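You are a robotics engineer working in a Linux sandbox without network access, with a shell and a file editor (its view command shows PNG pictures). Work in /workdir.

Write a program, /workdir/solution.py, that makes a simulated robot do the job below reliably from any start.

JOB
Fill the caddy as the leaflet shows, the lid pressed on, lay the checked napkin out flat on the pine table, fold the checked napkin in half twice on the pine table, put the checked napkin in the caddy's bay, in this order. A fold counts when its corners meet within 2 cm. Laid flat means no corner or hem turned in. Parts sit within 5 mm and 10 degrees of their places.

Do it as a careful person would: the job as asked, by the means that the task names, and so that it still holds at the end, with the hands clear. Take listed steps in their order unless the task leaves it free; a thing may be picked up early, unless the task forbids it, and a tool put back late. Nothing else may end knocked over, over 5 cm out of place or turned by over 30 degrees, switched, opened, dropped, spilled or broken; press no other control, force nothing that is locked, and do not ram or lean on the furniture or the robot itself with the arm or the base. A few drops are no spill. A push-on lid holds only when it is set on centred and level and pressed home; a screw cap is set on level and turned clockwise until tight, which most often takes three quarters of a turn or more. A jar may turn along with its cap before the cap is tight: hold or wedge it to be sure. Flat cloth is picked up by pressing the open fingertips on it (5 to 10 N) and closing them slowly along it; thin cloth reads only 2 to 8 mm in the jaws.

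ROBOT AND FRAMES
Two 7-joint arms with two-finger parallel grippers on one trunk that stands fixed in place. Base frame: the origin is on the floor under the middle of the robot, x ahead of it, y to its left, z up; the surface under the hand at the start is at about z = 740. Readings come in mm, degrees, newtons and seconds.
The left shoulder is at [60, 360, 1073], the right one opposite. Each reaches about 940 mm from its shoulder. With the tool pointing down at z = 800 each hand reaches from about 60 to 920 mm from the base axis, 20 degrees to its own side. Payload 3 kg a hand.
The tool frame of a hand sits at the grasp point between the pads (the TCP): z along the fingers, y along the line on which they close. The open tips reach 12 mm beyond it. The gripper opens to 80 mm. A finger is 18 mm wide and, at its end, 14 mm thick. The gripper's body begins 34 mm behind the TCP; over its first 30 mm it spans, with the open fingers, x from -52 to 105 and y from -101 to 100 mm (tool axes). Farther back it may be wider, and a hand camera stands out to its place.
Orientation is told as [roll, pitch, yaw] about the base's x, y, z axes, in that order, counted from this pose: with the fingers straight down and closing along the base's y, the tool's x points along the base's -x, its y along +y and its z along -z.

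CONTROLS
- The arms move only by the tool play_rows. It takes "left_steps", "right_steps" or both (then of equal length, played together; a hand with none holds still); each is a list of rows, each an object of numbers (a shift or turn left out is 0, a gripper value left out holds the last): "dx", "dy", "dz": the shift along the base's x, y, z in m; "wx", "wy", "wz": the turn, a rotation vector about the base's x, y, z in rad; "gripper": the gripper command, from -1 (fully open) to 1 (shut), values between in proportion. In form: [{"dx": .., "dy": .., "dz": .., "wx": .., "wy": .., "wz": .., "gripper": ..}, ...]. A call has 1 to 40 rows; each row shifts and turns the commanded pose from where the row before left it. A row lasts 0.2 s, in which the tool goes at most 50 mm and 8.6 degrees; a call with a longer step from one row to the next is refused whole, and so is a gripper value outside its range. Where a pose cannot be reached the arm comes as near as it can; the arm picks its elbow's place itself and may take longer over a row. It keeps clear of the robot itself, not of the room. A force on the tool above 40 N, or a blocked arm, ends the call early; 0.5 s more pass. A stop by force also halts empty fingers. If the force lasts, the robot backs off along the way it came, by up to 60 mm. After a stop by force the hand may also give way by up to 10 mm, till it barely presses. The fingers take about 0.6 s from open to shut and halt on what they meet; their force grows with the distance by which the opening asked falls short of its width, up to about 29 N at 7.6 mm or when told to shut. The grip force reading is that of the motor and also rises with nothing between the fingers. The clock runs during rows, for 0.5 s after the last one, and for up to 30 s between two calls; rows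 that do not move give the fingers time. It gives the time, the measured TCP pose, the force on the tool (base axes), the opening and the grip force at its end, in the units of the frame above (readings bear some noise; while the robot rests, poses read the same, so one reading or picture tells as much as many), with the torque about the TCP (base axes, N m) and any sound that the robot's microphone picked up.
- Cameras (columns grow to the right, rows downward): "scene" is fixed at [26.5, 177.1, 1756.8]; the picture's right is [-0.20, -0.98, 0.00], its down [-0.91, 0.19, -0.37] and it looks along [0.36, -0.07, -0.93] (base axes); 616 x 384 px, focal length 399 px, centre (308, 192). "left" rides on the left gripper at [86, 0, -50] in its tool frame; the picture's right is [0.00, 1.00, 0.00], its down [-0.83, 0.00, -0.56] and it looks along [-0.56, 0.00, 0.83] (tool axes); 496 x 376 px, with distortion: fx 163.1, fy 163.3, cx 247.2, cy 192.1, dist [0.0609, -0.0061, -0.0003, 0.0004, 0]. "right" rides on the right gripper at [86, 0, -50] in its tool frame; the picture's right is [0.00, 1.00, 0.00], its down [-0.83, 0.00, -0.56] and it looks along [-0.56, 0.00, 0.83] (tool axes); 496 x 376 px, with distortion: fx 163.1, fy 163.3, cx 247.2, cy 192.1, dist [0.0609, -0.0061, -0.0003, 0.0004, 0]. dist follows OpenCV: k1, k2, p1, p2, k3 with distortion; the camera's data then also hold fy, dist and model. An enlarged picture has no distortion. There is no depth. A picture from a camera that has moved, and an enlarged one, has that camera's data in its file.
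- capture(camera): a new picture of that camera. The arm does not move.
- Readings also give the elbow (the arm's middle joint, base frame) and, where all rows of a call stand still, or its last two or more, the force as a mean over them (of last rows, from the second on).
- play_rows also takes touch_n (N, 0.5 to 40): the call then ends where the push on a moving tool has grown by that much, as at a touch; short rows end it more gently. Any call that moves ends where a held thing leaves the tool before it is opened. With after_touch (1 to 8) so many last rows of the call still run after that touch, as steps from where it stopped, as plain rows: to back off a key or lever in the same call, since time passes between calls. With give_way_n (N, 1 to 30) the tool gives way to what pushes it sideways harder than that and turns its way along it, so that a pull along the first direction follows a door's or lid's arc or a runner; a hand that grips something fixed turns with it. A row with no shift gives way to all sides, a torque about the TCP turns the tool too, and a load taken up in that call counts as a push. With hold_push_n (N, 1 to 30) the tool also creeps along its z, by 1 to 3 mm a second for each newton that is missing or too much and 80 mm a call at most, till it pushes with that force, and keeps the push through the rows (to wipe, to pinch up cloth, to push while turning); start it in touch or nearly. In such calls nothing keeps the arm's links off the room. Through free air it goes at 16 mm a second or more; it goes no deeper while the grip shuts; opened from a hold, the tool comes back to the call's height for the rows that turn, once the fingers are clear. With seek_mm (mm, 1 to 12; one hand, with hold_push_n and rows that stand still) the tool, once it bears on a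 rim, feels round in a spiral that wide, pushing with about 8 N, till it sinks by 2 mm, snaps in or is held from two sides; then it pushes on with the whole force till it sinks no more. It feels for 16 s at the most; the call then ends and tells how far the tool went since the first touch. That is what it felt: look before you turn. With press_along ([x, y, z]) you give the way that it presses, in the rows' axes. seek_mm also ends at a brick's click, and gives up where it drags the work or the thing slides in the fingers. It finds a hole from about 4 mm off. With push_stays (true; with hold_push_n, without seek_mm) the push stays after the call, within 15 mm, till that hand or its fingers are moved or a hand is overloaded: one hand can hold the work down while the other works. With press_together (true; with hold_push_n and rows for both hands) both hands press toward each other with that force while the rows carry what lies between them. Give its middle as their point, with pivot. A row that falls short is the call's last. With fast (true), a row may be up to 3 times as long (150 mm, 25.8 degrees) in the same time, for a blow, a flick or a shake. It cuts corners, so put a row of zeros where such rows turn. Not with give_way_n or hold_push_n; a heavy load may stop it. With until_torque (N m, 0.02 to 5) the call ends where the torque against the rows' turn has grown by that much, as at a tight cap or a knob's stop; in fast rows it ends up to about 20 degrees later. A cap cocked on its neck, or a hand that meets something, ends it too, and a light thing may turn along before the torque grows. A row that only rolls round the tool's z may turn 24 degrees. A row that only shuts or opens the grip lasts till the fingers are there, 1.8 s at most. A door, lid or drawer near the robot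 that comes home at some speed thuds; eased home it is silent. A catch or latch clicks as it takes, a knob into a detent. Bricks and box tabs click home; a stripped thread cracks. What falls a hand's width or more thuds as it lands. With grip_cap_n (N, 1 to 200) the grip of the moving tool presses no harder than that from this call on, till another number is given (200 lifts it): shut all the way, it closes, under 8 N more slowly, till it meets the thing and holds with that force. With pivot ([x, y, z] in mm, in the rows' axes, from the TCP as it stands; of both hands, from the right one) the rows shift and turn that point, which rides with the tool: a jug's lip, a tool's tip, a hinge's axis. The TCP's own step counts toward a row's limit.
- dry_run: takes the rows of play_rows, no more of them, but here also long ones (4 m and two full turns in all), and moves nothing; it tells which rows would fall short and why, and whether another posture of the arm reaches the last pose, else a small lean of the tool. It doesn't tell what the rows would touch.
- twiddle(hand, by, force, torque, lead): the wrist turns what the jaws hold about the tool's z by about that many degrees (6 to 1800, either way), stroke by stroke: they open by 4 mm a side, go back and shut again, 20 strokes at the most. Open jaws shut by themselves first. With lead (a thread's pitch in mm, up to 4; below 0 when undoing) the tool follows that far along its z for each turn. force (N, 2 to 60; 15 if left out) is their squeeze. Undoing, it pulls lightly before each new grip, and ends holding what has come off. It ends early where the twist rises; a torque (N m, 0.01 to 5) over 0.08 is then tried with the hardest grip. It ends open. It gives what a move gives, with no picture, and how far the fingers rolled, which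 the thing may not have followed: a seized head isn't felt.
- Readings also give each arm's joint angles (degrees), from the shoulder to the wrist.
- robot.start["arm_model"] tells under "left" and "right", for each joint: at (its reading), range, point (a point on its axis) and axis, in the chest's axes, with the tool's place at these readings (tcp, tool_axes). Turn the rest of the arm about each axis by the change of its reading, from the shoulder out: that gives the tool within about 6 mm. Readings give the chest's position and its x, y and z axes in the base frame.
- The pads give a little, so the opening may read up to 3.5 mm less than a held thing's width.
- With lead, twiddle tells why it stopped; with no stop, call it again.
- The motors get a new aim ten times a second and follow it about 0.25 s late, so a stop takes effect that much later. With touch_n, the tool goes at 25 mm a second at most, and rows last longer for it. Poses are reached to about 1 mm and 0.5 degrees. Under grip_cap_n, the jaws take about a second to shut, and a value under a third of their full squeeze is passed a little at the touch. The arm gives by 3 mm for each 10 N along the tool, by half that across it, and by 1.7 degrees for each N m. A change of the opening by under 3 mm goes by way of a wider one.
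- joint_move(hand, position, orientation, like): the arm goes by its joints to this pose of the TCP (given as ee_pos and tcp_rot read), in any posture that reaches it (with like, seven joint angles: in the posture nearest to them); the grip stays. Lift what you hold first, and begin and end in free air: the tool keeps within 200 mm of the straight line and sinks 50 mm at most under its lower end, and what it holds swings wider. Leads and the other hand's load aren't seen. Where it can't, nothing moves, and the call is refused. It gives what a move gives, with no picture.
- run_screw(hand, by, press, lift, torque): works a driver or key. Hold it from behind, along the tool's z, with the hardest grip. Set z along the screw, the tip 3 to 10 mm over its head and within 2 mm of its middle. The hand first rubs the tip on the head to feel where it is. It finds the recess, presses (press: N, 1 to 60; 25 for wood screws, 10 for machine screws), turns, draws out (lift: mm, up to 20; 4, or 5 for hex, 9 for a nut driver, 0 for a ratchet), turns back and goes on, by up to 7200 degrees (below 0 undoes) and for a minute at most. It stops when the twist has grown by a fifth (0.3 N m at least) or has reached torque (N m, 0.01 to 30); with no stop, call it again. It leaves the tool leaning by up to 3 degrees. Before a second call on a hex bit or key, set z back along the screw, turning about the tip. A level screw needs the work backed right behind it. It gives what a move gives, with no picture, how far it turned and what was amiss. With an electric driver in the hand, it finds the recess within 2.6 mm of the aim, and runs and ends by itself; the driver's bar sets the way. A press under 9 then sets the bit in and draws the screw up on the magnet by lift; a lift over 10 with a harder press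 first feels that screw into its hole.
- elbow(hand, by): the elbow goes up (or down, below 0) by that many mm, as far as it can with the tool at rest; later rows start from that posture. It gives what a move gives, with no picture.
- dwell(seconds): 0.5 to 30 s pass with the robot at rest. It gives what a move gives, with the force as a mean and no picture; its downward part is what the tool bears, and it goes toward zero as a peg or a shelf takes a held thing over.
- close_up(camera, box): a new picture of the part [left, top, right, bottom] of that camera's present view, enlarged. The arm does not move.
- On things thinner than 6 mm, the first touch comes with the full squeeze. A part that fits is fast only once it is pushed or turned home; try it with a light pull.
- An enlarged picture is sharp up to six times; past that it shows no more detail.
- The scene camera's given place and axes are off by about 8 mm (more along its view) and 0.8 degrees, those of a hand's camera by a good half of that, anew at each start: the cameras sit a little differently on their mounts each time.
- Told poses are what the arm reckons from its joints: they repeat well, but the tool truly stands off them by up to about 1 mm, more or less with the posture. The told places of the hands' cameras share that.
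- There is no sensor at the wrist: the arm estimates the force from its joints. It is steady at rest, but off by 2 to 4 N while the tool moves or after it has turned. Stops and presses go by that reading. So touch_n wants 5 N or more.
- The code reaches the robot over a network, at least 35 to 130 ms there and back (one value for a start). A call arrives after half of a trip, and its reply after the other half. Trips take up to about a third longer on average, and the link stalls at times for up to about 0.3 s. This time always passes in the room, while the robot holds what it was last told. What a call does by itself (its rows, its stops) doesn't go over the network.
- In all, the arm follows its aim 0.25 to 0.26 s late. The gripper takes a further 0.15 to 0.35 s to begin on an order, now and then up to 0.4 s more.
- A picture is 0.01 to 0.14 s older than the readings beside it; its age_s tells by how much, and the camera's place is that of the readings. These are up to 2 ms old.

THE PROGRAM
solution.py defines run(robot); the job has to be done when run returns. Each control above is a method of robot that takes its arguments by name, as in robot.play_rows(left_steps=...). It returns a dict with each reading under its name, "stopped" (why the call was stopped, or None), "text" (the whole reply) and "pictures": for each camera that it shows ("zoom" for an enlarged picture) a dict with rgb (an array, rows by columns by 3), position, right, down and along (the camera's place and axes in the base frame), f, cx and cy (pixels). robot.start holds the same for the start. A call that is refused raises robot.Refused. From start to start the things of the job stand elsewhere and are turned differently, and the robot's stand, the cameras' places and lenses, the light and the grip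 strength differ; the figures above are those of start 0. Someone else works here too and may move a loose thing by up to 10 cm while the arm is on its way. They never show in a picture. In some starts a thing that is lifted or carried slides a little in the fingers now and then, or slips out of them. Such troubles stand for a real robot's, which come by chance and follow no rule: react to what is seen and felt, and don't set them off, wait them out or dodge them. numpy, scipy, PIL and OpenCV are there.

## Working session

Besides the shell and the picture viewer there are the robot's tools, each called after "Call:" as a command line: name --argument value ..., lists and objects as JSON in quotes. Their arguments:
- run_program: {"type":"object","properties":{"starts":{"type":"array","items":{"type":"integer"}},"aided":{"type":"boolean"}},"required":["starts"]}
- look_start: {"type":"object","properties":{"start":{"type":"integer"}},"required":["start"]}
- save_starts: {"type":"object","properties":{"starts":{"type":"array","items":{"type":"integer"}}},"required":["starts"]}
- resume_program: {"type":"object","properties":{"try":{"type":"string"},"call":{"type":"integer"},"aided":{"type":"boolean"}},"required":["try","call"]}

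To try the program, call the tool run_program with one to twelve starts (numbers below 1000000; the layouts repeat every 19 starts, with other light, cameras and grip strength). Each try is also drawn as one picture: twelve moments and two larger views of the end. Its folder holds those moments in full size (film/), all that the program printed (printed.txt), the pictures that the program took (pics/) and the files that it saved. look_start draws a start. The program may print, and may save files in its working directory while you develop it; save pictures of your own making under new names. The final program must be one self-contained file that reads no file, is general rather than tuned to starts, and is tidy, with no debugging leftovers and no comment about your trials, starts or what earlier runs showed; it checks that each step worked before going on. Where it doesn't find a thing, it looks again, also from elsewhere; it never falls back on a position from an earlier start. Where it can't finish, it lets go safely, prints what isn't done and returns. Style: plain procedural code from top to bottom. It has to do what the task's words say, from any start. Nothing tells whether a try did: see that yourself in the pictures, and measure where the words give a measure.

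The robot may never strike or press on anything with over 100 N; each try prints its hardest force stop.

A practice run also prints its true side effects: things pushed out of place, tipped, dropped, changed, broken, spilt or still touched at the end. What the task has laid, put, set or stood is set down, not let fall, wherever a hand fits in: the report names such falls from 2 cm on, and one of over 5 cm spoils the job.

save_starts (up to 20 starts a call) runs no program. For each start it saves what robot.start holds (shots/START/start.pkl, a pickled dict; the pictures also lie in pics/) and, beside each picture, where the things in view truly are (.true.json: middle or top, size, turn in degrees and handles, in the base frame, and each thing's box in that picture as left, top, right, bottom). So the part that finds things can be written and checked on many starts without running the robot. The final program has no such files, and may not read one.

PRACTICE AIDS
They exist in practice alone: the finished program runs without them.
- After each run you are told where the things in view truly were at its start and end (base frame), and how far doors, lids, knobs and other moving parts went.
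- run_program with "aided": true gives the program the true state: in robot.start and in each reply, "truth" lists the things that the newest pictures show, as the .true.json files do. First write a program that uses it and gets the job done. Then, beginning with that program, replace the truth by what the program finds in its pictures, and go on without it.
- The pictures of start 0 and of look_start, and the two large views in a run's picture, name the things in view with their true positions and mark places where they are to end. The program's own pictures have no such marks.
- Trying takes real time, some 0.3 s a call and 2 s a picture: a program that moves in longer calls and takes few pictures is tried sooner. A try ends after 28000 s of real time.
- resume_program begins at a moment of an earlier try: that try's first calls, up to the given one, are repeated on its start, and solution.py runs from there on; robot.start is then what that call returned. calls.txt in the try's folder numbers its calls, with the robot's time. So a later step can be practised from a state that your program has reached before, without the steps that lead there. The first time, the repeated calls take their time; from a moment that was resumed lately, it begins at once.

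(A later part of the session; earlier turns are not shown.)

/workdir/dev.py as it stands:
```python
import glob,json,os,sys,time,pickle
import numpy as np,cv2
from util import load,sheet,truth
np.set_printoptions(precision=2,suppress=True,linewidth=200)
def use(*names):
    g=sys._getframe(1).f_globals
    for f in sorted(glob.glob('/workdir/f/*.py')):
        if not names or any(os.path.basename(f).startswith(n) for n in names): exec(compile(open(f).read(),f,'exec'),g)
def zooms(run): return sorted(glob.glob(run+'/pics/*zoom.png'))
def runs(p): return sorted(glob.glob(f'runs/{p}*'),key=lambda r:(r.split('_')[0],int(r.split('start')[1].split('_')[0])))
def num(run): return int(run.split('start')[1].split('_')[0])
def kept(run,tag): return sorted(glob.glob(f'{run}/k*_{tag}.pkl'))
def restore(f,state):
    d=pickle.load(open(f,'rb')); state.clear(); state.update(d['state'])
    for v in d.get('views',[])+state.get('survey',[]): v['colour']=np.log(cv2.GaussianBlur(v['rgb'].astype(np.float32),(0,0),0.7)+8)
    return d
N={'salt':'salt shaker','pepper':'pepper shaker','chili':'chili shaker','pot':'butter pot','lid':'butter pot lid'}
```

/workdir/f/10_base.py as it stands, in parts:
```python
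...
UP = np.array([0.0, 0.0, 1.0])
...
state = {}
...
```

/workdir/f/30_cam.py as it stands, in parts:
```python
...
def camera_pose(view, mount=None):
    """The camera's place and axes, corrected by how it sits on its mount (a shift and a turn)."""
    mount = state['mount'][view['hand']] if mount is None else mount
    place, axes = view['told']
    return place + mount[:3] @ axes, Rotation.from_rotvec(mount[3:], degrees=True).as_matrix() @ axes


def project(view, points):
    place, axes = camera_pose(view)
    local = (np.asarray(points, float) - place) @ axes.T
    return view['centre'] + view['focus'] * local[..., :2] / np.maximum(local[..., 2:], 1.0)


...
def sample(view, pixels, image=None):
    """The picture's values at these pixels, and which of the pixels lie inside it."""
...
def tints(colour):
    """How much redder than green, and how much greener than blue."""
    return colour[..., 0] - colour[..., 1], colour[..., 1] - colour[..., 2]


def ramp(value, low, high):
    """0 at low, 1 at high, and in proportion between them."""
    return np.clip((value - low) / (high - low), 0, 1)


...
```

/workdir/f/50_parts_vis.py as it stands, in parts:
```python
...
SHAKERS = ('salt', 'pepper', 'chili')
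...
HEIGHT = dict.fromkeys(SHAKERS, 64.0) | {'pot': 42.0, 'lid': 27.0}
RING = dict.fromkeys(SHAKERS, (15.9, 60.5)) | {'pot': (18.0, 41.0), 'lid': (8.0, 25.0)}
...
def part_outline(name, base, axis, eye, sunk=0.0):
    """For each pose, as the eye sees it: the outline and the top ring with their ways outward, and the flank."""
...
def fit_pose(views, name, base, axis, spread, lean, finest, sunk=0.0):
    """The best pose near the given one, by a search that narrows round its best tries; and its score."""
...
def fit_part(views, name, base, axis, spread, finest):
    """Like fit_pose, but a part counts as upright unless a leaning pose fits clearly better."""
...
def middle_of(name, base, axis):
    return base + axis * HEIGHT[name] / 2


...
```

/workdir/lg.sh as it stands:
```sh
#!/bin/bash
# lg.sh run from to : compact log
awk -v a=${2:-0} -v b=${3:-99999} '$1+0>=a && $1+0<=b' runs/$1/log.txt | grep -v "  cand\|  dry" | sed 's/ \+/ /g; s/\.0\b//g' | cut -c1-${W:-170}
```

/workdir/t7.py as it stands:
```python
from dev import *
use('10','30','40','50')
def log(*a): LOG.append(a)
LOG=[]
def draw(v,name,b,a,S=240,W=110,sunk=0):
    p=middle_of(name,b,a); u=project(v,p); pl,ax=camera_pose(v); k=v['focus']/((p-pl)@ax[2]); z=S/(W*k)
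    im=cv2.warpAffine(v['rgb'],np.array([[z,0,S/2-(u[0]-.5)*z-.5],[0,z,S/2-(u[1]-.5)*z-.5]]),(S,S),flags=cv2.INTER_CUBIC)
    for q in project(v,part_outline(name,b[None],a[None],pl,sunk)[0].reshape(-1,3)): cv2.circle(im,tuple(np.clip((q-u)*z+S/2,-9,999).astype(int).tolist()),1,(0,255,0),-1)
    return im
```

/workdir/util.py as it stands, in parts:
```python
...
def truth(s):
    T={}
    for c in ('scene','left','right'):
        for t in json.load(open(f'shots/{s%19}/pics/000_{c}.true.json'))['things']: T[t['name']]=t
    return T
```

```bash
cd /workdir && echo == 10; ./lg.sh 012_start10 186 200 | tail -6 | cut -c1-130; grep dry runs/012_start10/log.txt | tail -2 | cut -c1-220; echo == 8;  ./lg.sh 012_start8 105 150 | cut -c1-150 | head -40; echo == 15; ./lg.sh 012_start15 0 110 | grep -v "#" | cut -c1-100 | head -34
```

```text
== 10
 187.5 #147 L[369.7,-372.6,812.4][5.1,-11.8,-101.6] F[2.1,0.7,0.4] g80 
 187.5 still 0.77
 187.5 final pot [364.81,-420.61,760] [0.19,0.98,0.05] 0.6
 189.3 #149 L[370.4,-377.5,792.9][4.6,-12.1,-101.6] F[3.6,2.6,1.8] g64 
 191 #150 L[372.2,-383.3,764.8][4.9,-11.7,-101.1] F[-0.8,2,0.1] g64 
 193 #151 L[372.4,-383.3,765][5,-11.7,-101] F[-1.8,0.6,-0.2] g39.8 
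 114.8    dry left hand would fall short: row 2, 3 (row 2: the arm is stretched; short by 65.0 mm and 5.0 degrees; no clear posture reaches the last pose from here)
 114.8    dry left hand would fall short: row 5, 6 (row 5: the arm is stretched; short by 65.0 mm and 30.0 degrees; no clear posture reaches the last pose from here)
== 8
 105 #79 R[574.2,-202.6,824.8][0.4,-0.1,20.1] F[-0.5,1,-0.5] g31.5 
 105.8 #80 R[573.1,-202,825][-0.3,-0.1,20.1] F[-0.3,0.5,0.9] g31.5 
 108 #81 R[573.2,-202.4,796.1][0,0.3,19.6] F[-0.8,1,-0.2] g31.5 row 1 (right hand): force changed by as much as was asked {'stopped in row 1 (right ha
 108 lowered pepper [-0.03,-0.45,0.48]
 109.3 #82 R[572.3,-202,796.1][0,0.3,19.6] F[-0.9,1.3,-0.6] g42.5 
 110.9 #83 R[572.6,-201.7,866][0,0.2,19.6] F[0.4,1.2,-1] g80.1 
 110.9 is pepper [0.33,0.74,0.33]
 113.7 #85 R[298,82.3,915.4][-0.1,-8.4,20] F[-1.2,-0.3,-0.6] g80.1 
 116.3 #87 R[326.2,65,915][0.2,-7.8,100.3] F[-3.3,-1.5,-2.3] g80.1 
 116.3 inspect chili [322.74,92.13,740.44] [0,0,1] 0.87
 116.3 is chili [0.32,0.32,0.88]
 116.3 hold right 0.02 [0,0,-1]
 118.7 #90 R[323.1,91.2,838.7][-0.2,0.2,59.8] F[-1.6,-0.2,-1.7] g80.1 
 118.7 still 0.86
 118.7 final chili [322.69,92.15,740.41] [0,0,1] 0.86
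 120.6 #92 R[322.3,92.9,818.3][0.3,-0.1,59.9] F[-0.9,0.2,-0.4] g53.9 
 122.3 #93 R[323.4,91.7,790.9][-0.2,-0.1,59.9] F[-1.2,-0.6,1.3] g53.9 
 124.5 #94 R[323.4,91.6,791][-0.2,-0.2,59.8] F[-0.5,-0.8,1.3] g31.7 
 124.5 hold right 0.12 [0,0,-1]
 126.2 #96 R[323,91.5,871.5][-0.2,-0.1,59.8] F[0.1,0.3,-0.7] g31.7 
 129.3 #97 R[522.2,-201.9,871.8][0,-0.1,20.4] F[-0.4,0.7,0] g31.7 
 129.3 confirm [-0.14,0.91,0.01] 0.91
 129.3 grip chili 0.56 0.7 [-0.82,0.89,-2.68] [0.08,0,0]
 130.8 #100 R[521.4,-203.1,823.5][-0.1,-0.2,19.9] F[-0.9,0.6,-1.8] g31.7 
 131.6 #101 
 133.6 #102 R[521.4,-202.9,797][-0.1,-0.2,19.8] F[0.2,1.5,-0.8] g31.7 row 1 (right hand): force changed by as much as was asked {'stopped in row 1 (ri
 133.6 lowered chili [0.03,-0.02,3.1]
 134.8 #103 R[521.4,-202.9,797][-0.1,-0.2,19.8] F[0.4,1.9,-0.5] g41.6 
 136.9 #104 R[520.5,-203.5,867.1][0.2,-0.1,19.9] F[1,1,-2.5] g79.6 
 136.9 is chili [0.3,0.3,0.81]
 138.4 #106 R[453.8,-279.9,1009.4][0.2,14.4,0.3] F[0,1.6,-0.5] g79.6 
 140.2 #109 R[453.5,-89.5,1009.4][-0.6,15.5,-0.4] F[-0.5,2.3,-1.2] g79.6 
 141.9 #112 R[453.7,98.4,1008.9][0.2,14.9,0] F[1.4,1.1,-1] g79.6 
 141.9 survey lid [394.35,-216.24,752.85] [0,0,1]
 146.5 #115 R[445.3,-194.4,910][0.5,-7.7,-18.8] F[1.3,2.6,-0.4] g79.6 
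 149.2 #117 R[457.1,-223.5,910.2][-0.4,-8.2,61.1] F[-0.3,0,-0.7] g79.6 
 149.2 inspect pot [469.48,-202.46,722.53] [0,0,1] 0.06
 149.2 is pot [0.07]
== 15
 3.2 spot caddy [596,-75.7,357] 0.61
 10.8 calibrated right [595.07,-71.71,358.13] 0.98 [0.56,-0.93,-1.57,0.15,-0.02,0.01]
 22.8 calibrated left [594.56,-70.36,358.81] 0.99 [-2.53,1.98,2.09,0.57,-0.39,0.33]
 34.1 survey pot [373.64,69.2,740.33] [0,0,1]
 34.1 survey chili [334.88,-72.86,752.87] [0,0,1]
 34.1 survey lid [522.24,-265.77,741.86] [0,0,1]
 34.1 survey salt [385.67,-338.13,740.74] [0.03,0.2,0.98]
 34.1 survey pepper [320.29,-349.24,738.14] [0,0,1]
 48 inspect salt [389.26,-325.49,739.85] [0,0,1] 0.57
 48 is salt [0.57,0.72,0.35]
 54.5 survey pot [373.95,69.15,741.47] [0,0,1]
 54.5 survey chili [335.03,-72.84,753.23] [0,0,1]
 54.5 survey lid [522.59,-265.63,740.57] [0,0,1]
 54.5 survey pepper [375.42,-336.49,739.76] [0.2,0.17,0.97]
 54.5 survey salt [572.82,202.74,764.9] [-0.99,-0.09,-0.08]
 68.3 inspect salt [577.91,201.88,756.17] [-0.98,0.11,0.17] 0.31
 68.3 is salt [0.34,0.17,0.19]
 70.5 refind [594.56,-70.36,358.81] 0.66
 70.5 confirm [0.52,-1.07,-0.71] 0.99
 82.6 survey pot [373.76,69.21,740.41] [0,0,1]
 82.6 survey chili [334.89,-72.92,753.14] [0,0,1]
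 82.6 survey lid [522.39,-265.66,741.55] [0,0,1]
 82.6 survey pepper [375.62,-335.79,741.04] [0.2,0.16,0.97]
 82.6 survey salt [819.42,337.53,750.83] [-0.52,-0.81,0.27]
 103.5 inspect salt [827.68,330,746.56] [-0.73,-0.5,0.46] 0.32
 103.5 is salt [0.35,0.15,0.15]
```

```bash
cd /workdir && for s in 3 12 14 4; do echo == $s; ./lg.sh 012_start$s 36 400 | grep -v "#\|survey\| is \|still\|final" | cut -c1-75 | awk '{printf "%s; ", $0} END {print ""}' | cut -c1-1900; done; grep -h "lid height" runs/012*/log.txt
```

```text
== 3
 48.3 inspect salt [391.98,62.08,740.67] [0,0,1] 0.68;  48.3 hold right 3.18 [0,0,-1];  56.8 hold right 0.19 [0,0,-1];  61.2 confirm [-0.98,-1.39,1.22] 0.57;  61.2 grip salt 0.65 0.76 [-0.41,0.34,-2.05] [0.06,0,0];  65 lowered salt [0.52,0.17,0.61];  72.6 inspect pepper [339,-219.06,752.22] [0,0,1] 0.77;  72.6 hold right 15.32 [-0.15,-0.09,-0.98];  80.2 hold right 5.3 [-0.17,-0.03,-0.99];  83.6 confirm [-0.1,0.88,0.05] 0.86;  83.6 grip pepper 0.71 0.73 [-0.53,0.43,-0.76] [0.01,0,0];  87.8 lowered pepper [-0.19,0.46,0.67];  96.1 inspect chili [322.88,65.67,740.72] [0,0,1] 0.71;  96.1 hold right 0.17 [0,0,-1];  103.5 hold right 0.47 [-0,-0,-1];  108.2 confirm [-0.04,0.39,0.12] 0.89;  108.2 grip chili 0.69 0.7 [1.25,-0.35,-1.75] [0.04,0,0];  112.5 lowered chili [0.64,-0.43,0.95];  121.2 inspect pot [319.62,-24.86,752.35] [0,0,1] 0.92;  121.2 hold right 0.22 [0,0,-1];  129.9 hold right 39.13 [0,0,-1];  133.7 confirm [-0.07,0.46,-0.07] 0.9;  133.7 grip pot 0.93 0.95 [0.81,-0.74,-2.06] [0.01,-0,0];  137.9 lowered pot [-0.32,-0.44,-0.26];  151 inspect lid [265.98,-231.74,746.23] [-0.35,0.03,0.94] 0.84;  175.5 inspect lid [265.9,-231.36,746.7] [-0.33,0.02,0.94] 0.88;  183.3 refind [499.42,-95.73,98.62] 0.26;  185.3 refind [480,-108.01,180] 0.33;  185.3 confirm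 [240.18,-15.61,-7.75] 0;  188.9 refind [496,-138.53,87] 0.36;  188.9 confirm [0.57,-2.38,3.44] 0.65;  209.3 inspect lid [418.68,-250.28,772.77] [0.43,-0.56,0.71] 0.7;  211.5 refind [492.57,-132.91,60.44] 0.24;  213.3 refind [480,-105.32,180] 0.35;  213.3 confirm [896.62,-61.19,-4.55] 0;  216.8 refind [500,-136.05,87] 0.37;  216.8 confirm [-3.31,-5.02,3.48] 0.67;  236.4 inspect lid [266.2,-232.03,745.61] [-0.3,0.02,0.96] 0.91;  236.4 hold right 129.14 [0.03,-0.24,-0.97];  243 hold right 31.26 [-0.41,-0.15,-0.9];  246.4 confirm [-1.45,0.53,-0.08] 0.62;  253.8 lowered lid [2.89,0.02,4.34];  257.1 hold right 20.33 [0,0,-1];
== 12
 49 inspect salt [418.47,-239.02,740.16] [0,0,1] 0.79;  49 hold right 0.14 [0,0,-1];  72.8 inspect salt [399.87,-330.4,739.89] [0,0,1] 0.86;  72.8 hold right 0.5 [0,0,-1];  81.1 hold right 0.12 [-0,-0,-1];  85.4 confirm [1.58,-0.13,-0.4] 0.53;  85.4 grip salt 0.57 0.65 [0.12,-0.92,-1.41] [0.02,0,0];  89.5 lowered salt [0.93,0.04,0.23];  98.1 inspect pepper [368.38,112.65,739.85] [0,0,1] 0.76;  98.1 hold right 0.31 [0,0,-1];  105.6 hold right 0.02 [0,0,-1];  110.5 confirm [0.08,-0.26,-0] 0.75;  110.5 grip pepper 0.41 0.56 [-1.42,-0.19,-2.82] [0.06,0,0];  114.8 lowered pepper [0.13,0.12,2.99];  123.4 inspect chili [451.83,182.67,739.69] [0,0,1] 0.71;  123.4 hold right 0.42 [0,0,-1];  131 hold right 0.2 [0,0,-1];  135.8 confirm [-0.08,-0.18,0.04] 0.88;  135.8 grip chili 0.56 0.61 [-0.65,-0.09,-2.19] [0.05,0,0];  140.4 lowered chili [0.1,0.08,-0.58];  148.6 inspect pot [400.74,-26.46,751.25] [0,0,1] 0.69;  148.6 hold right 0.56 [0,0,-1];  156.8 hold right 37.88 [0,0,-1];  160.1 confirm [-0.03,-0.72,-0.04] 0.88;  160.1 grip pot 0.92 0.95 [1.63,-0.74,-2.39] [0,0,-0];  164.6 lowered pot [-0.2,-0.26,-0.79];  172.2 inspect lid [433.3,-104.41,750.99] [0,0,1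] 0.8;  172.2 hold right 0.44 [0,0,-1];  180 hold right 20.6 [0,0,-1];  183 confirm [0.13,0.22,0.1] 0.85;  204.3 lowered lid [-1.29,2.56,0.46];  207.8 hold right 20.41 [0,0,-1];  213.6 lid height 1.8;  218.3 FILLED; 
== 14
 47.9 inspect salt [413.11,110.91,738.97] [0,0,1] 0.64;  47.9 hold right 0.31 [0,0,-1];  55.5 hold right 0.42 [-0,-0,-1];  60.2 confirm [-1.1,-1.13,0.81] 0.52;  60.2 grip salt 0.51 0.66 [1.08,-0.81,-2.85] [0.05,-0,0];  64 lowered salt [-0.38,0.75,2.1];  71.7 inspect pepper [366.57,-294.84,739.08] [0,0,1] 0.81;  71.7 hold right 38.2 [-0.12,0.32,-0.94];  81.5 hold right 15.11 [0.3,-0.17,-0.94];  89.3 confirm [-1.44,1.98,0.17] 0.54;  89.3 grip pepper 0.56 0.59 [-1.96,0.35,0.99] [-0.01,0,-0];  111.1 lowered pepper [0.7,1.12,0.53];  121.1 inspect chili [387.97,-236.07,751.91] [0,0,1] 0.78;  121.1 hold right 0.07 [0,0,-1];  128.8 hold right 0.28 [0,0,-1];  132.2 confirm [0.41,2.83,-1.4] 0.87;  132.2 grip chili 0.68 0.7 [1.25,-1.43,-1.76] [0.04,0,0];  136.4 lowered chili [1.09,-0.09,-0.49];  144.5 inspect pot [406.22,-153.07,753.58] [0,0,1] 0.52;  144.5 hold right 0.09 [0,0,-1];  160.2 inspect pot [424.4,-213.26,752.68] [0,0,1] 0.6;  160.2 hold right 0.19 [0,0,-1];  167.9 hold right 34.08 [0,0,-1];  170.7 confirm [1.05,1.26,-0.1] 0.91;  170.7 grip pot 0.86 0.87 [0.51,-0.63,-1.01] [0.04,0,0];  174.9 lowered pot [-0.54,0.95,0.16];  182.7 inspect lid [468.22,-302.12,738] [0,0,1] 0.73;  182.7 hold right 2.19 [0,0,-1];  190.7 hold right 20.13 [-0,-0,-1];  193.7 confirm [-0.44,-0.01,-0.14] 0.85;  205.1 lowered lid [-1.82,1.71,-0.32];  208.3 hold right 20 [0,0,-1];  214 lid height 1.1;  217.9 FILLED; 
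== 4
 44.6 inspect salt [376.07,-69.12,752.19] [0,0,1] 0.83;  44.6 hold right 0.26 [0,0,-1];  51.8 hold right 0.45 [-0.01,-0,-1];  55.4 confirm [0.3,0.44,0.49] 0.53;  55.4 grip salt 0.76 0.79 [1.31,0.3,-1.7] [0.05,0,0];  59.3 lowered salt [1.21,0.79,0.59];  68.2 inspect pepper [312.14,57.47,740.53] [0,0,1] 0.9;  68.2 hold right 18.19 [0,0,-1];  75.7 hold right 0.43 [-0,-0,-1];  80.5 confirm [0.28,0.15,-0.03] 0.76;  80.5 grip pepper 0.64 0.68 [-0.1,0.31,-0.62] [0.05,-0,0];  84.7 lowered pepper [0.66,0.15,0.58];  92.6 inspect chili [367.02,45.7,752.15] [0,0,1] 0.8;  92.6 hold right 0.29 [0,0,-1];  100.4 hold right 0.3 [0,0,-1];  104.8 confirm [-0.27,-0.39,0.1] 0.85;  104.8 grip chili 0.67 0.67 [1,-0.2,-1.57] [0.04,0,0];  109 lowered chili [0.15,0.85,0.16];  117 inspect pot [427.24,111.66,739.72] [0,0,1] 0.96;  117 hold right 0.21 [0,0,-1];  125 hold right 35.9 [-0,0,-1];  140.9 inspect pot [422.81,115.17,739.56] [0,0,1] 0.97;  140.9 hold right 0.26 [0,0,-1];  149.1 hold right 35.83 [-0,0,-1];  153.7 confirm [0.85,-0.17,-0.62] 0.6;  153.7 grip pot 0.73 0.74 [-0.78,-0.37,1.03] [0.05,-0,0];  158 lowered pot [-0.54,-0.39,-0.05];  165.4 inspect lid [351,-189.36,751.49] [0,0,1] 0.91;  165.4 hold right 0.04 [0,0,-1];  172.8 hold right 20.32 [-0,-0,-1];  175.8 confirm [-0.65,0.56,0.54] 0.79;  183.7 lowered lid [-1.57,1.36,0.6];  187.2 hold right 20.13 [0,0,-1];  192.8 lid height 1.4;  197.1 FILLED; 
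 213.6 lid height 1.8
 214.0 lid height 1.1
 262.6 lid height 0.9
 192.8 lid height 1.4
 159.8 lid height 1.7
```

```bash
cd /workdir && cat > t14.py <<'E'
from t7 import *
def show(run,f,name=None,b=None,a=None):
    d=restore(f,state); n=name or d['name']; b=d['base'] if b is None else b; a=d['axis'] if a is None else a
    vs=[v for v in d['views'] if sample(v,project(v,middle_of(n,b,a)[None,None]))[1].all()]
    return [draw(v,n,b,a,W=150) for v in vs][:3]
rows=[]
r=runs('012_start8')[0]; print(open(r+'/log.txt').read().split('survey')[0].split('\n')[-14:])
rows.append(show(r,kept(r,'survey')[0],'pot',np.array([403,-287,740.]),UP)); 
d=restore(kept(r,'survey')[0],state); print(fit_part(d['views'],'pot',np.array([403,-287,740.]),UP,5,1.5))
r=runs('012_start10')[0]; rows[0]+=show(r,kept(r,'insp')[-1]); d=restore(kept(r,'insp')[-1],state); print(fit_part(d['views'],'pot',np.array([369,-399,740.]),UP,5,.6))
rows.append(show(r,kept(r,'survey')[-1],'pot',np.array([369,-399,740.]),UP)); d=restore(kept(r,'survey')[-1],state); print(fit_part(d['views'],'pot',np.array([369,-399,740.]),UP,5,1.5))
r=runs('012_start15')[0]; rows[1]+=show(r,kept(r,'insp')[0]); 
rows.append(show(r,kept(r,'survey')[0],'salt',np.array([389,-326,740.]),UP))
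cv2.imwrite('v/a.png',np.vstack([np.hstack((ims+[ims[0]*0]*5)[:5]) for ims in rows])[...,::-1])
E
python3 t14.py; grep "pot" runs/012_start10/log.txt | cut -c1-120 | tail -12;  ./lg.sh 012_start3 140 176 | cut -c1-200 | grep "#.*L\[" | head -8; grep "dry left" runs/012_start3/log.txt | head -3 | cut -c1-250
```

```text
['  31.0    #18 R[455.9,-283.0,1010.2][0.4,14.8,0.0] F[-0.4,1.2,2.1] g80.1  ', '  32.9    #21 R[456.8,-91.0,1009.2][-0.4,15.0,-0.2] F[-0.3,0.4,0.9] g80.1  ', '  34.9    #24 R[456.1,97.9,1008.4][0.0,14.7,0.3] F[0.0,0.5,1.3] g80.1  ', '  34.9    cand chili [321.09,90.39,740.0] [0.0,0.0,1.0] 0.8', '  34.9    cand pepper [396.32,-79.06,752.11] [0.0,0.0,1.0] 0.74', '  34.9    cand lid [394.17,-216.63,753.43] [0.0,0.0,1.0] 0.73', '  34.9    cand salt [315.73,-41.18,740.77] [0.0,0.0,1.0] 0.69', '  34.9    cand salt [314.87,-41.16,740.76] [0.0,0.0,1.0] 0.68', '  34.9    cand salt [412.01,-86.37,754.44] [-0.25,0.12,0.96] 0.58', '  34.9    cand lid [407.22,-287.72,755.55] [-0.72,0.22,0.65] 0.57', '  34.9    cand pot [405.73,-197.77,744.46] [-0.5,-0.82,0.27] 0.53', '  34.9    cand pot [391.77,-223.02,744.68] [0.1,0.32,0.94] 0.53', '  34.9    cand pot [405.29,-310.29,761.25] [-0.01,1.0,0.0] 0.53', '  34.9 ']
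(array([ 407.68, -285.26,  743.7 ]), array([-0.16, -0.03,  0.99]), np.float64(0.5398117664550405))
(array([ 369.41, -398.84,  739.76]), array([0., 0., 1.]), np.float64(0.5254951609843977))
(array([ 369.84, -397.8 ,  745.12]), array([0., 0., 1.]), np.float64(0.6203032348026618))
   4.4 spot caddy [552.0,-203.4,93.0] 0.64
  36.3    cand pot [370.16,-421.28,762.04] [-0.02,1.0,-0.01] 0.6
  36.3    cand pot [320.96,-201.72,749.03] [0.96,-0.18,0.23] 0.59
  36.3    cand pot [345.15,-204.52,735.61] [-0.18,-0.04,0.98] 0.55
  36.3 survey pot [370.16,-421.28,762.04] [-0.02,1.0,-0.01]
 185.9 inspect pot [365.43,-420.97,758.9] [0.18,0.98,0.05] 0.54
 185.9    is pot [0.57]
 187.5 final pot [364.81,-420.61,760.0] [0.19,0.98,0.05] 0.6
 148.2 #112 L[243.9,-219.9,902.8][0.1,-7.9,-31] F[2.6,1.5,-0.9] g80 
 151 #114 L[274.4,-209.1,903.9][0,-8.1,-110.9] F[6.2,3.7,0.4] g80 
 156.9 #136 L[399.7,539.3,1049.4][-0.5,-0.1,10.3] F[0.4,-1.3,0.1] g80 
 162.7 #143 L[399.9,539.8,1050.5][-0.2,-0.3,10.2] F[0.5,-0.5,-0.8] g80 R[409.2,50.3,1009.7][0.1,15,-0.2] F[-1.6,0.8,-1.6] g80 
 172.8 #147 L[242.8,-219.5,904][0.3,-7.7,-31.4] F[1.9,1.4,-0.1] g80 
 175.5 #149 L[274.3,-209.3,904.5][-0.1,-8.2,-110.9] F[6.5,1.9,1.2] g80 
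 151.0    dry left hand would fall short: row 2, 3, 4 (row 2: the arm would meet the other arm; short by 4.0 mm and 5.0 degrees; another posture of the arm reaches the last pose)
 151.0    dry left hand would fall short: row 2, 3, 4 (row 2: the arm would meet the other arm; short by 4.0 mm and 6.0 degrees; another posture of the arm reaches the last pose)
 151.0    dry left hand would fall short: row 2, 3, 4 (row 2: the arm would meet the other arm; short by 4.0 mm and 5.0 degrees; another posture of the arm reaches the last pose)
```

View /workdir/v/a.png

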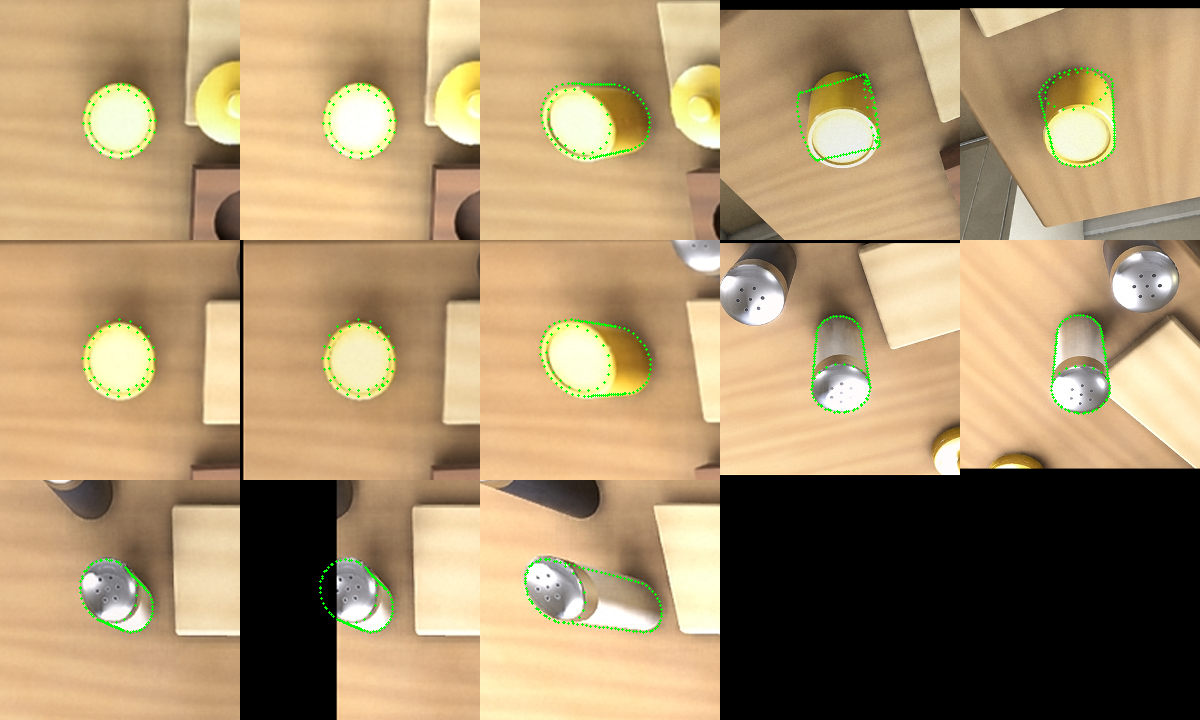

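```bash
cd /workdir && cat > t15.py <<'E'
from t7 import *
import re
def truth_of(run):
    return truth(num(run))
S={n:[] for n in N}
for run in runs('010')+runs('011')+runs('012'):
    T=truth(num(run))
    for f in kept(run,'survey')[:1]+kept(run,'insp'):
        d=restore(f,state)
        for n in ([d['name']] if 'name' in d else N):
            t=T[N[n]]
            if t['tilt']>5 or n in state['placed']: continue
            b=np.array(t['centre'])-UP*HEIGHT[n]/2
            if 'name' in d and np.linalg.norm((d['base']-b)[:2])>25: continue
            b,a,s=fit_pose(d['views'],n,b,UP,1.0,0,1.0)
            for v in d['views']:
                eye=camera_pose(v)[0]; P,O,F=part_outline(n,b[None],UP[None],eye)
                if not sample(v,project(v,P))[1].all(): continue
                w=ramp((eye-b)[2]/np.linalg.norm(eye-b),0.97,0.88)
                body=sample(v,project(v,F))[0][0]; beside=sample(v,project(v,P[:,:4]+8*O[:,:4]))[0][0]
                crown=b+RING[n][1]*UP; top=sample(v,project(v,crown+(P[:,4]-crown)*np.resize([0.3,0.75,0.55],(20,1))+UP))[0][0]
                wood=state['wood'][v['hand']]
                S[n].append([w,'name' in d,body[:,1].mean()-np.median(beside[...,1]),body[:,2].mean()-np.median(beside[...,2]),*np.mean(tints(body-wood),1),*np.mean(tints(top-wood),1),top[:,1].mean()-np.median(beside[...,1]),top[:,1].mean()])
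for n in N:
    A=np.array(S[n]); print(n,len(A))
    for lab,m in (('survey slant',(A[:,0]>.5)&(A[:,1]==0)),('close',A[:,1]==1),('top',A[:,0]<.5)):
        if m.any(): print('  ',lab,m.sum(),' '.join('%s[%.2f %.2f %.2f %.2f]'%(k,*np.percentile(A[m,i],[0,5,95,100])) for i,k in enumerate('w c lG lB fr fy tr ty tl tg'.split()) if i>1 and (i<6 if n in SHAKERS else i>3)))
E
python3 t15.py
```

```text
salt 116
   survey slant 29 lG[-0.42 -0.28 0.69 0.89] lB[-0.43 -0.28 0.94 1.16] fr[-0.21 -0.19 -0.07 -0.06] fy[-0.31 -0.29 -0.08 -0.05]
   close 48 lG[-0.44 -0.30 0.60 0.74] lB[-0.34 -0.19 0.88 1.01] fr[-0.19 -0.18 0.02 0.03] fy[-0.28 -0.27 -0.11 -0.09]
   top 39 lG[-0.20 -0.11 0.91 1.01] lB[-0.11 0.01 1.22 1.24] fr[-0.24 -0.20 -0.01 0.05] fy[-0.37 -0.30 -0.14 -0.12]
pepper 115
   survey slant 32 lG[-1.43 -1.39 -0.63 -0.55] lB[-1.42 -1.24 -0.37 -0.32] fr[-0.15 -0.14 -0.01 0.00] fy[-0.30 -0.30 -0.07 -0.04]
   close 40 lG[-1.27 -1.21 -0.45 -0.38] lB[-1.23 -1.03 -0.24 -0.20] fr[-0.15 -0.14 -0.03 0.00] fy[-0.30 -0.29 -0.10 0.02]
   top 43 lG[-0.68 -0.61 0.21 0.30] lB[-0.59 -0.57 0.42 0.59] fr[-0.14 -0.14 -0.03 -0.02] fy[-0.30 -0.26 -0.04 -0.03]
chili 121
   survey slant 29 lG[-1.19 -1.10 -0.43 -0.39] lB[-1.30 -1.16 -0.37 -0.34] fr[0.52 0.57 0.80 0.90] fy[-0.13 -0.09 0.06 0.14]
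   close 44 lG[-1.29 -1.18 -0.48 -0.46] lB[-1.23 -1.15 -0.44 -0.36] fr[0.53 0.53 0.77 0.81] fy[-0.13 -0.12 0.01 0.05]
   top 48 lG[-0.91 -0.67 0.30 0.37] lB[-0.87 -0.67 0.54 0.61] fr[-0.12 0.02 0.65 0.72] fy[-0.24 -0.24 -0.02 0.07]
pot 106
   survey slant 29 fr[-0.09 -0.06 0.11 0.12] fy[0.24 0.41 0.88 0.90] tr[-0.24 -0.22 -0.12 -0.12] ty[-0.22 -0.20 0.20 0.23] tl[0.22 0.25 0.72 0.76] tg[5.27 5.32 5.57 5.57]
   close 40 fr[-0.03 -0.02 0.08 0.09] fy[0.50 0.56 0.84 0.88] tr[-0.26 -0.25 -0.13 -0.13] ty[-0.33 -0.29 0.18 0.20] tl[0.26 0.27 0.74 0.84] tg[5.28 5.41 5.57 5.57]
   top 37 fr[-0.13 -0.11 0.06 0.07] fy[0.12 0.13 0.48 0.52] tr[-0.24 -0.23 -0.12 -0.11] ty[-0.24 -0.21 0.20 0.20] tl[0.27 0.31 0.82 0.93] tg[5.23 5.34 5.57 5.57]
lid 90
   survey slant 30 fr[-0.08 -0.04 0.12 0.14] fy[0.28 0.32 0.68 0.76] tr[-0.21 -0.21 -0.09 -0.02] ty[-0.00 0.04 0.41 0.46] tl[0.01 0.15 0.43 0.45] tg[5.19 5.34 5.55 5.55]
   close 26 fr[-0.03 -0.02 0.16 0.16] fy[0.39 0.41 0.76 0.81] tr[-0.22 -0.21 -0.11 -0.07] ty[-0.08 -0.07 0.49 0.58] tl[0.11 0.15 0.43 0.60] tg[5.26 5.28 5.54 5.55]
   top 34 fr[-0.14 -0.14 0.13 0.16] fy[-0.03 0.01 0.55 0.61] tr[-0.20 -0.20 -0.10 -0.06] ty[0.06 0.14 0.46 0.57] tl[0.15 0.18 0.58 0.65] tg[5.29 5.37 5.54 5.57]
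```

```bash
cd /workdir && ./lg.sh 012_start4 124 134 | cut -c1-260 | head; ./lg.sh 012_start14 89 112 | cut -c1-200; ./lg.sh 012_start12 183 205 | cut -c1-200;  ./lg.sh 012_start12 49 56 | cut -c1-120; ./lg.sh 012_start14 144 150 | cut -c1-120; ls runs/012_start3/pics | sed -n '50,75p' | tr '\n' ' '; grep -n "close_up" runs/012_start3/calls.txt | grep "70, 0, 426" | head
```

```text
 125 #99 R[427,112.1,776.3][-0.1,0.2,50.4] F[1.1,0.2,0.6] g41 
 125 hold right 35.9 [-0,0,-1]
 127.1 #101 R[427.6,111.5,859.6][-0.2,0.1,50.4] F[0.5,0.6,-0.9] g0 row 5 (right hand): the held thing left the tool {'stopped in row 5 (right hand)': 'the held thing left
 129.2 #102 R[453.9,84.1,1009.6][0.1,15,-0.1] F[-0.9,-1.4,0.7] g79.6 
 131.1 #105 R[453.3,-106.1,1009.5][0,14.8,0] F[-0.1,-1.3,0.8] g79.6 
 132.8 #108 R[453.3,-296,1009.5][0.1,14.9,0.1] F[0.3,-1.4,2.4] g79.6 
 132.8 survey pot [422.64,115.14,740.82] [0,0,1]
 132.8 survey lid [351.77,-189.84,752.7] [0,0,1]
 89.3 #60 R[618,-206.2,888.6][0.3,20.1,149.6] F[4.3,5.1,0.2] g31.4 
 89.3 confirm [-1.44,1.98,0.17] 0.54
 89.3 grip pepper 0.56 0.59 [-1.96,0.35,0.99] [-0.01,0,-0]
 90.8 #63 R[615.5,-203.7,826.5][-0.2,20,150.5] F[6.1,5.1,-0.5] g31.4 
 91.6 #64 R[616.4,-203.6,824.5][0.3,20.1,149.8] F[3.7,5.4,-0.8] g31.4 
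 93.1 #65 R[617.1,-204.3,811.2][0,20.2,149.9] F[0.9,0.8,-0.3] g31.4 row 1 (right hand): force changed by as much as was asked {'stopped in row 1 (right hand)': "the force
 111.1 #66 R[616.9,-202.7,796.7][-0.1,20.1,148.8] F[-4.8,1.5,7.4] g31.4 {'the right tool went since the first touch': [0.2, 0.9, 0]}
 111.1 lowered pepper [0.7,1.12,0.53]
 183 #139 R[522.1,-152.3,849.1][-0.4,-0.1,19.7] F[-0.3,2.6,-0.1] g14.7 
 183 confirm [0.13,0.22,0.1] 0.85
 184.5 #141 R[522.5,-153.3,828.4][0.3,-0.5,20.3] F[0.6,1.5,0.5] g14.7 
 185.3 #142 R[522.5,-153.8,827.1][-0.2,-0.6,19.8] F[0.5,1.4,1.3] g14.7 
 186.9 #143 R[522.7,-153.3,811.9][0,-0.1,19.8] F[1.1,1.6,-0.9] g14.7 row 1 (right hand): force changed by as much as was asked {'stopped in row 1 (right hand)': "the forc
 204.3 #144 R[521.2,-150.4,806.9][0,-0.3,20.2] F[-1.7,0.8,-0.7] g14.7 row 5 (right hand): it sank and bears again, or is held from two sides {'the right tool went since t
 204.3 lowered lid [-1.29,2.56,0.46]
 49 #29 R[403.7,-260.1,915.9][0.3,-8.1,58.6] F[-1,-1.4,-2.6] g80.1 
 49 inspect salt [418.47,-239.02,740.16] [0,0,1] 0.79
 49 is salt [0.8,0.47,0.36]
 49 hold right 0.14 [0,0,-1]
 52.1 #32 R[418.8,-239.4,837.8][-0.1,0.2,19.9] F[-0.3,0.6,-2.1] g80.1 
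 52.1 still 0.05
 54 #34 R[505.9,-230.8,1009.6][0.2,14.8,0] F[-0.2,0.3,-0.6] g80.1 
 55.8 #37 R[506.2,-40.1,1010.3][-0.1,14.9,-0.1] F[-0.1,-1.3,0] g80.1 
 144.5 #93 R[399.4,-177.6,917.2][-0.3,-7.7,70.5] F[0.4,0.9,-0.6] g80 
 144.5 inspect pot [406.22,-153.07,753.58] [0,0,1] 0.52
 144.5 is pot [0.55]
 144.5 hold right 0.09 [0,0,-1]
 146.8 #96 R[405.8,-151.9,839.1][0,-0.2,30.1] F[-1.4,0,0.8] g80 
 146.8 still 0.05
 148.6 #98 R[500.2,-280.5,1010][0,14.9,-0.1] F[-2.1,-0.7,-2.6] g80 
065_zoom.png 074_zoom.json 074_zoom.png 075_zoom.json 075_zoom.png 082_zoom.json 082_zoom.png 084_zoom.json 084_zoom.png 087_zoom.json 087_zoom.png 090_zoom.json 090_zoom.png 099_zoom.json 099_zoom.png 100_zoom.json 100_zoom.png 107_zoom.json 107_zoom.png 109_zoom.json 109_zoom.png 111_zoom.json 111_zoom.png 115_zoom.json 115_zoom.png 123_zoom.json 
```

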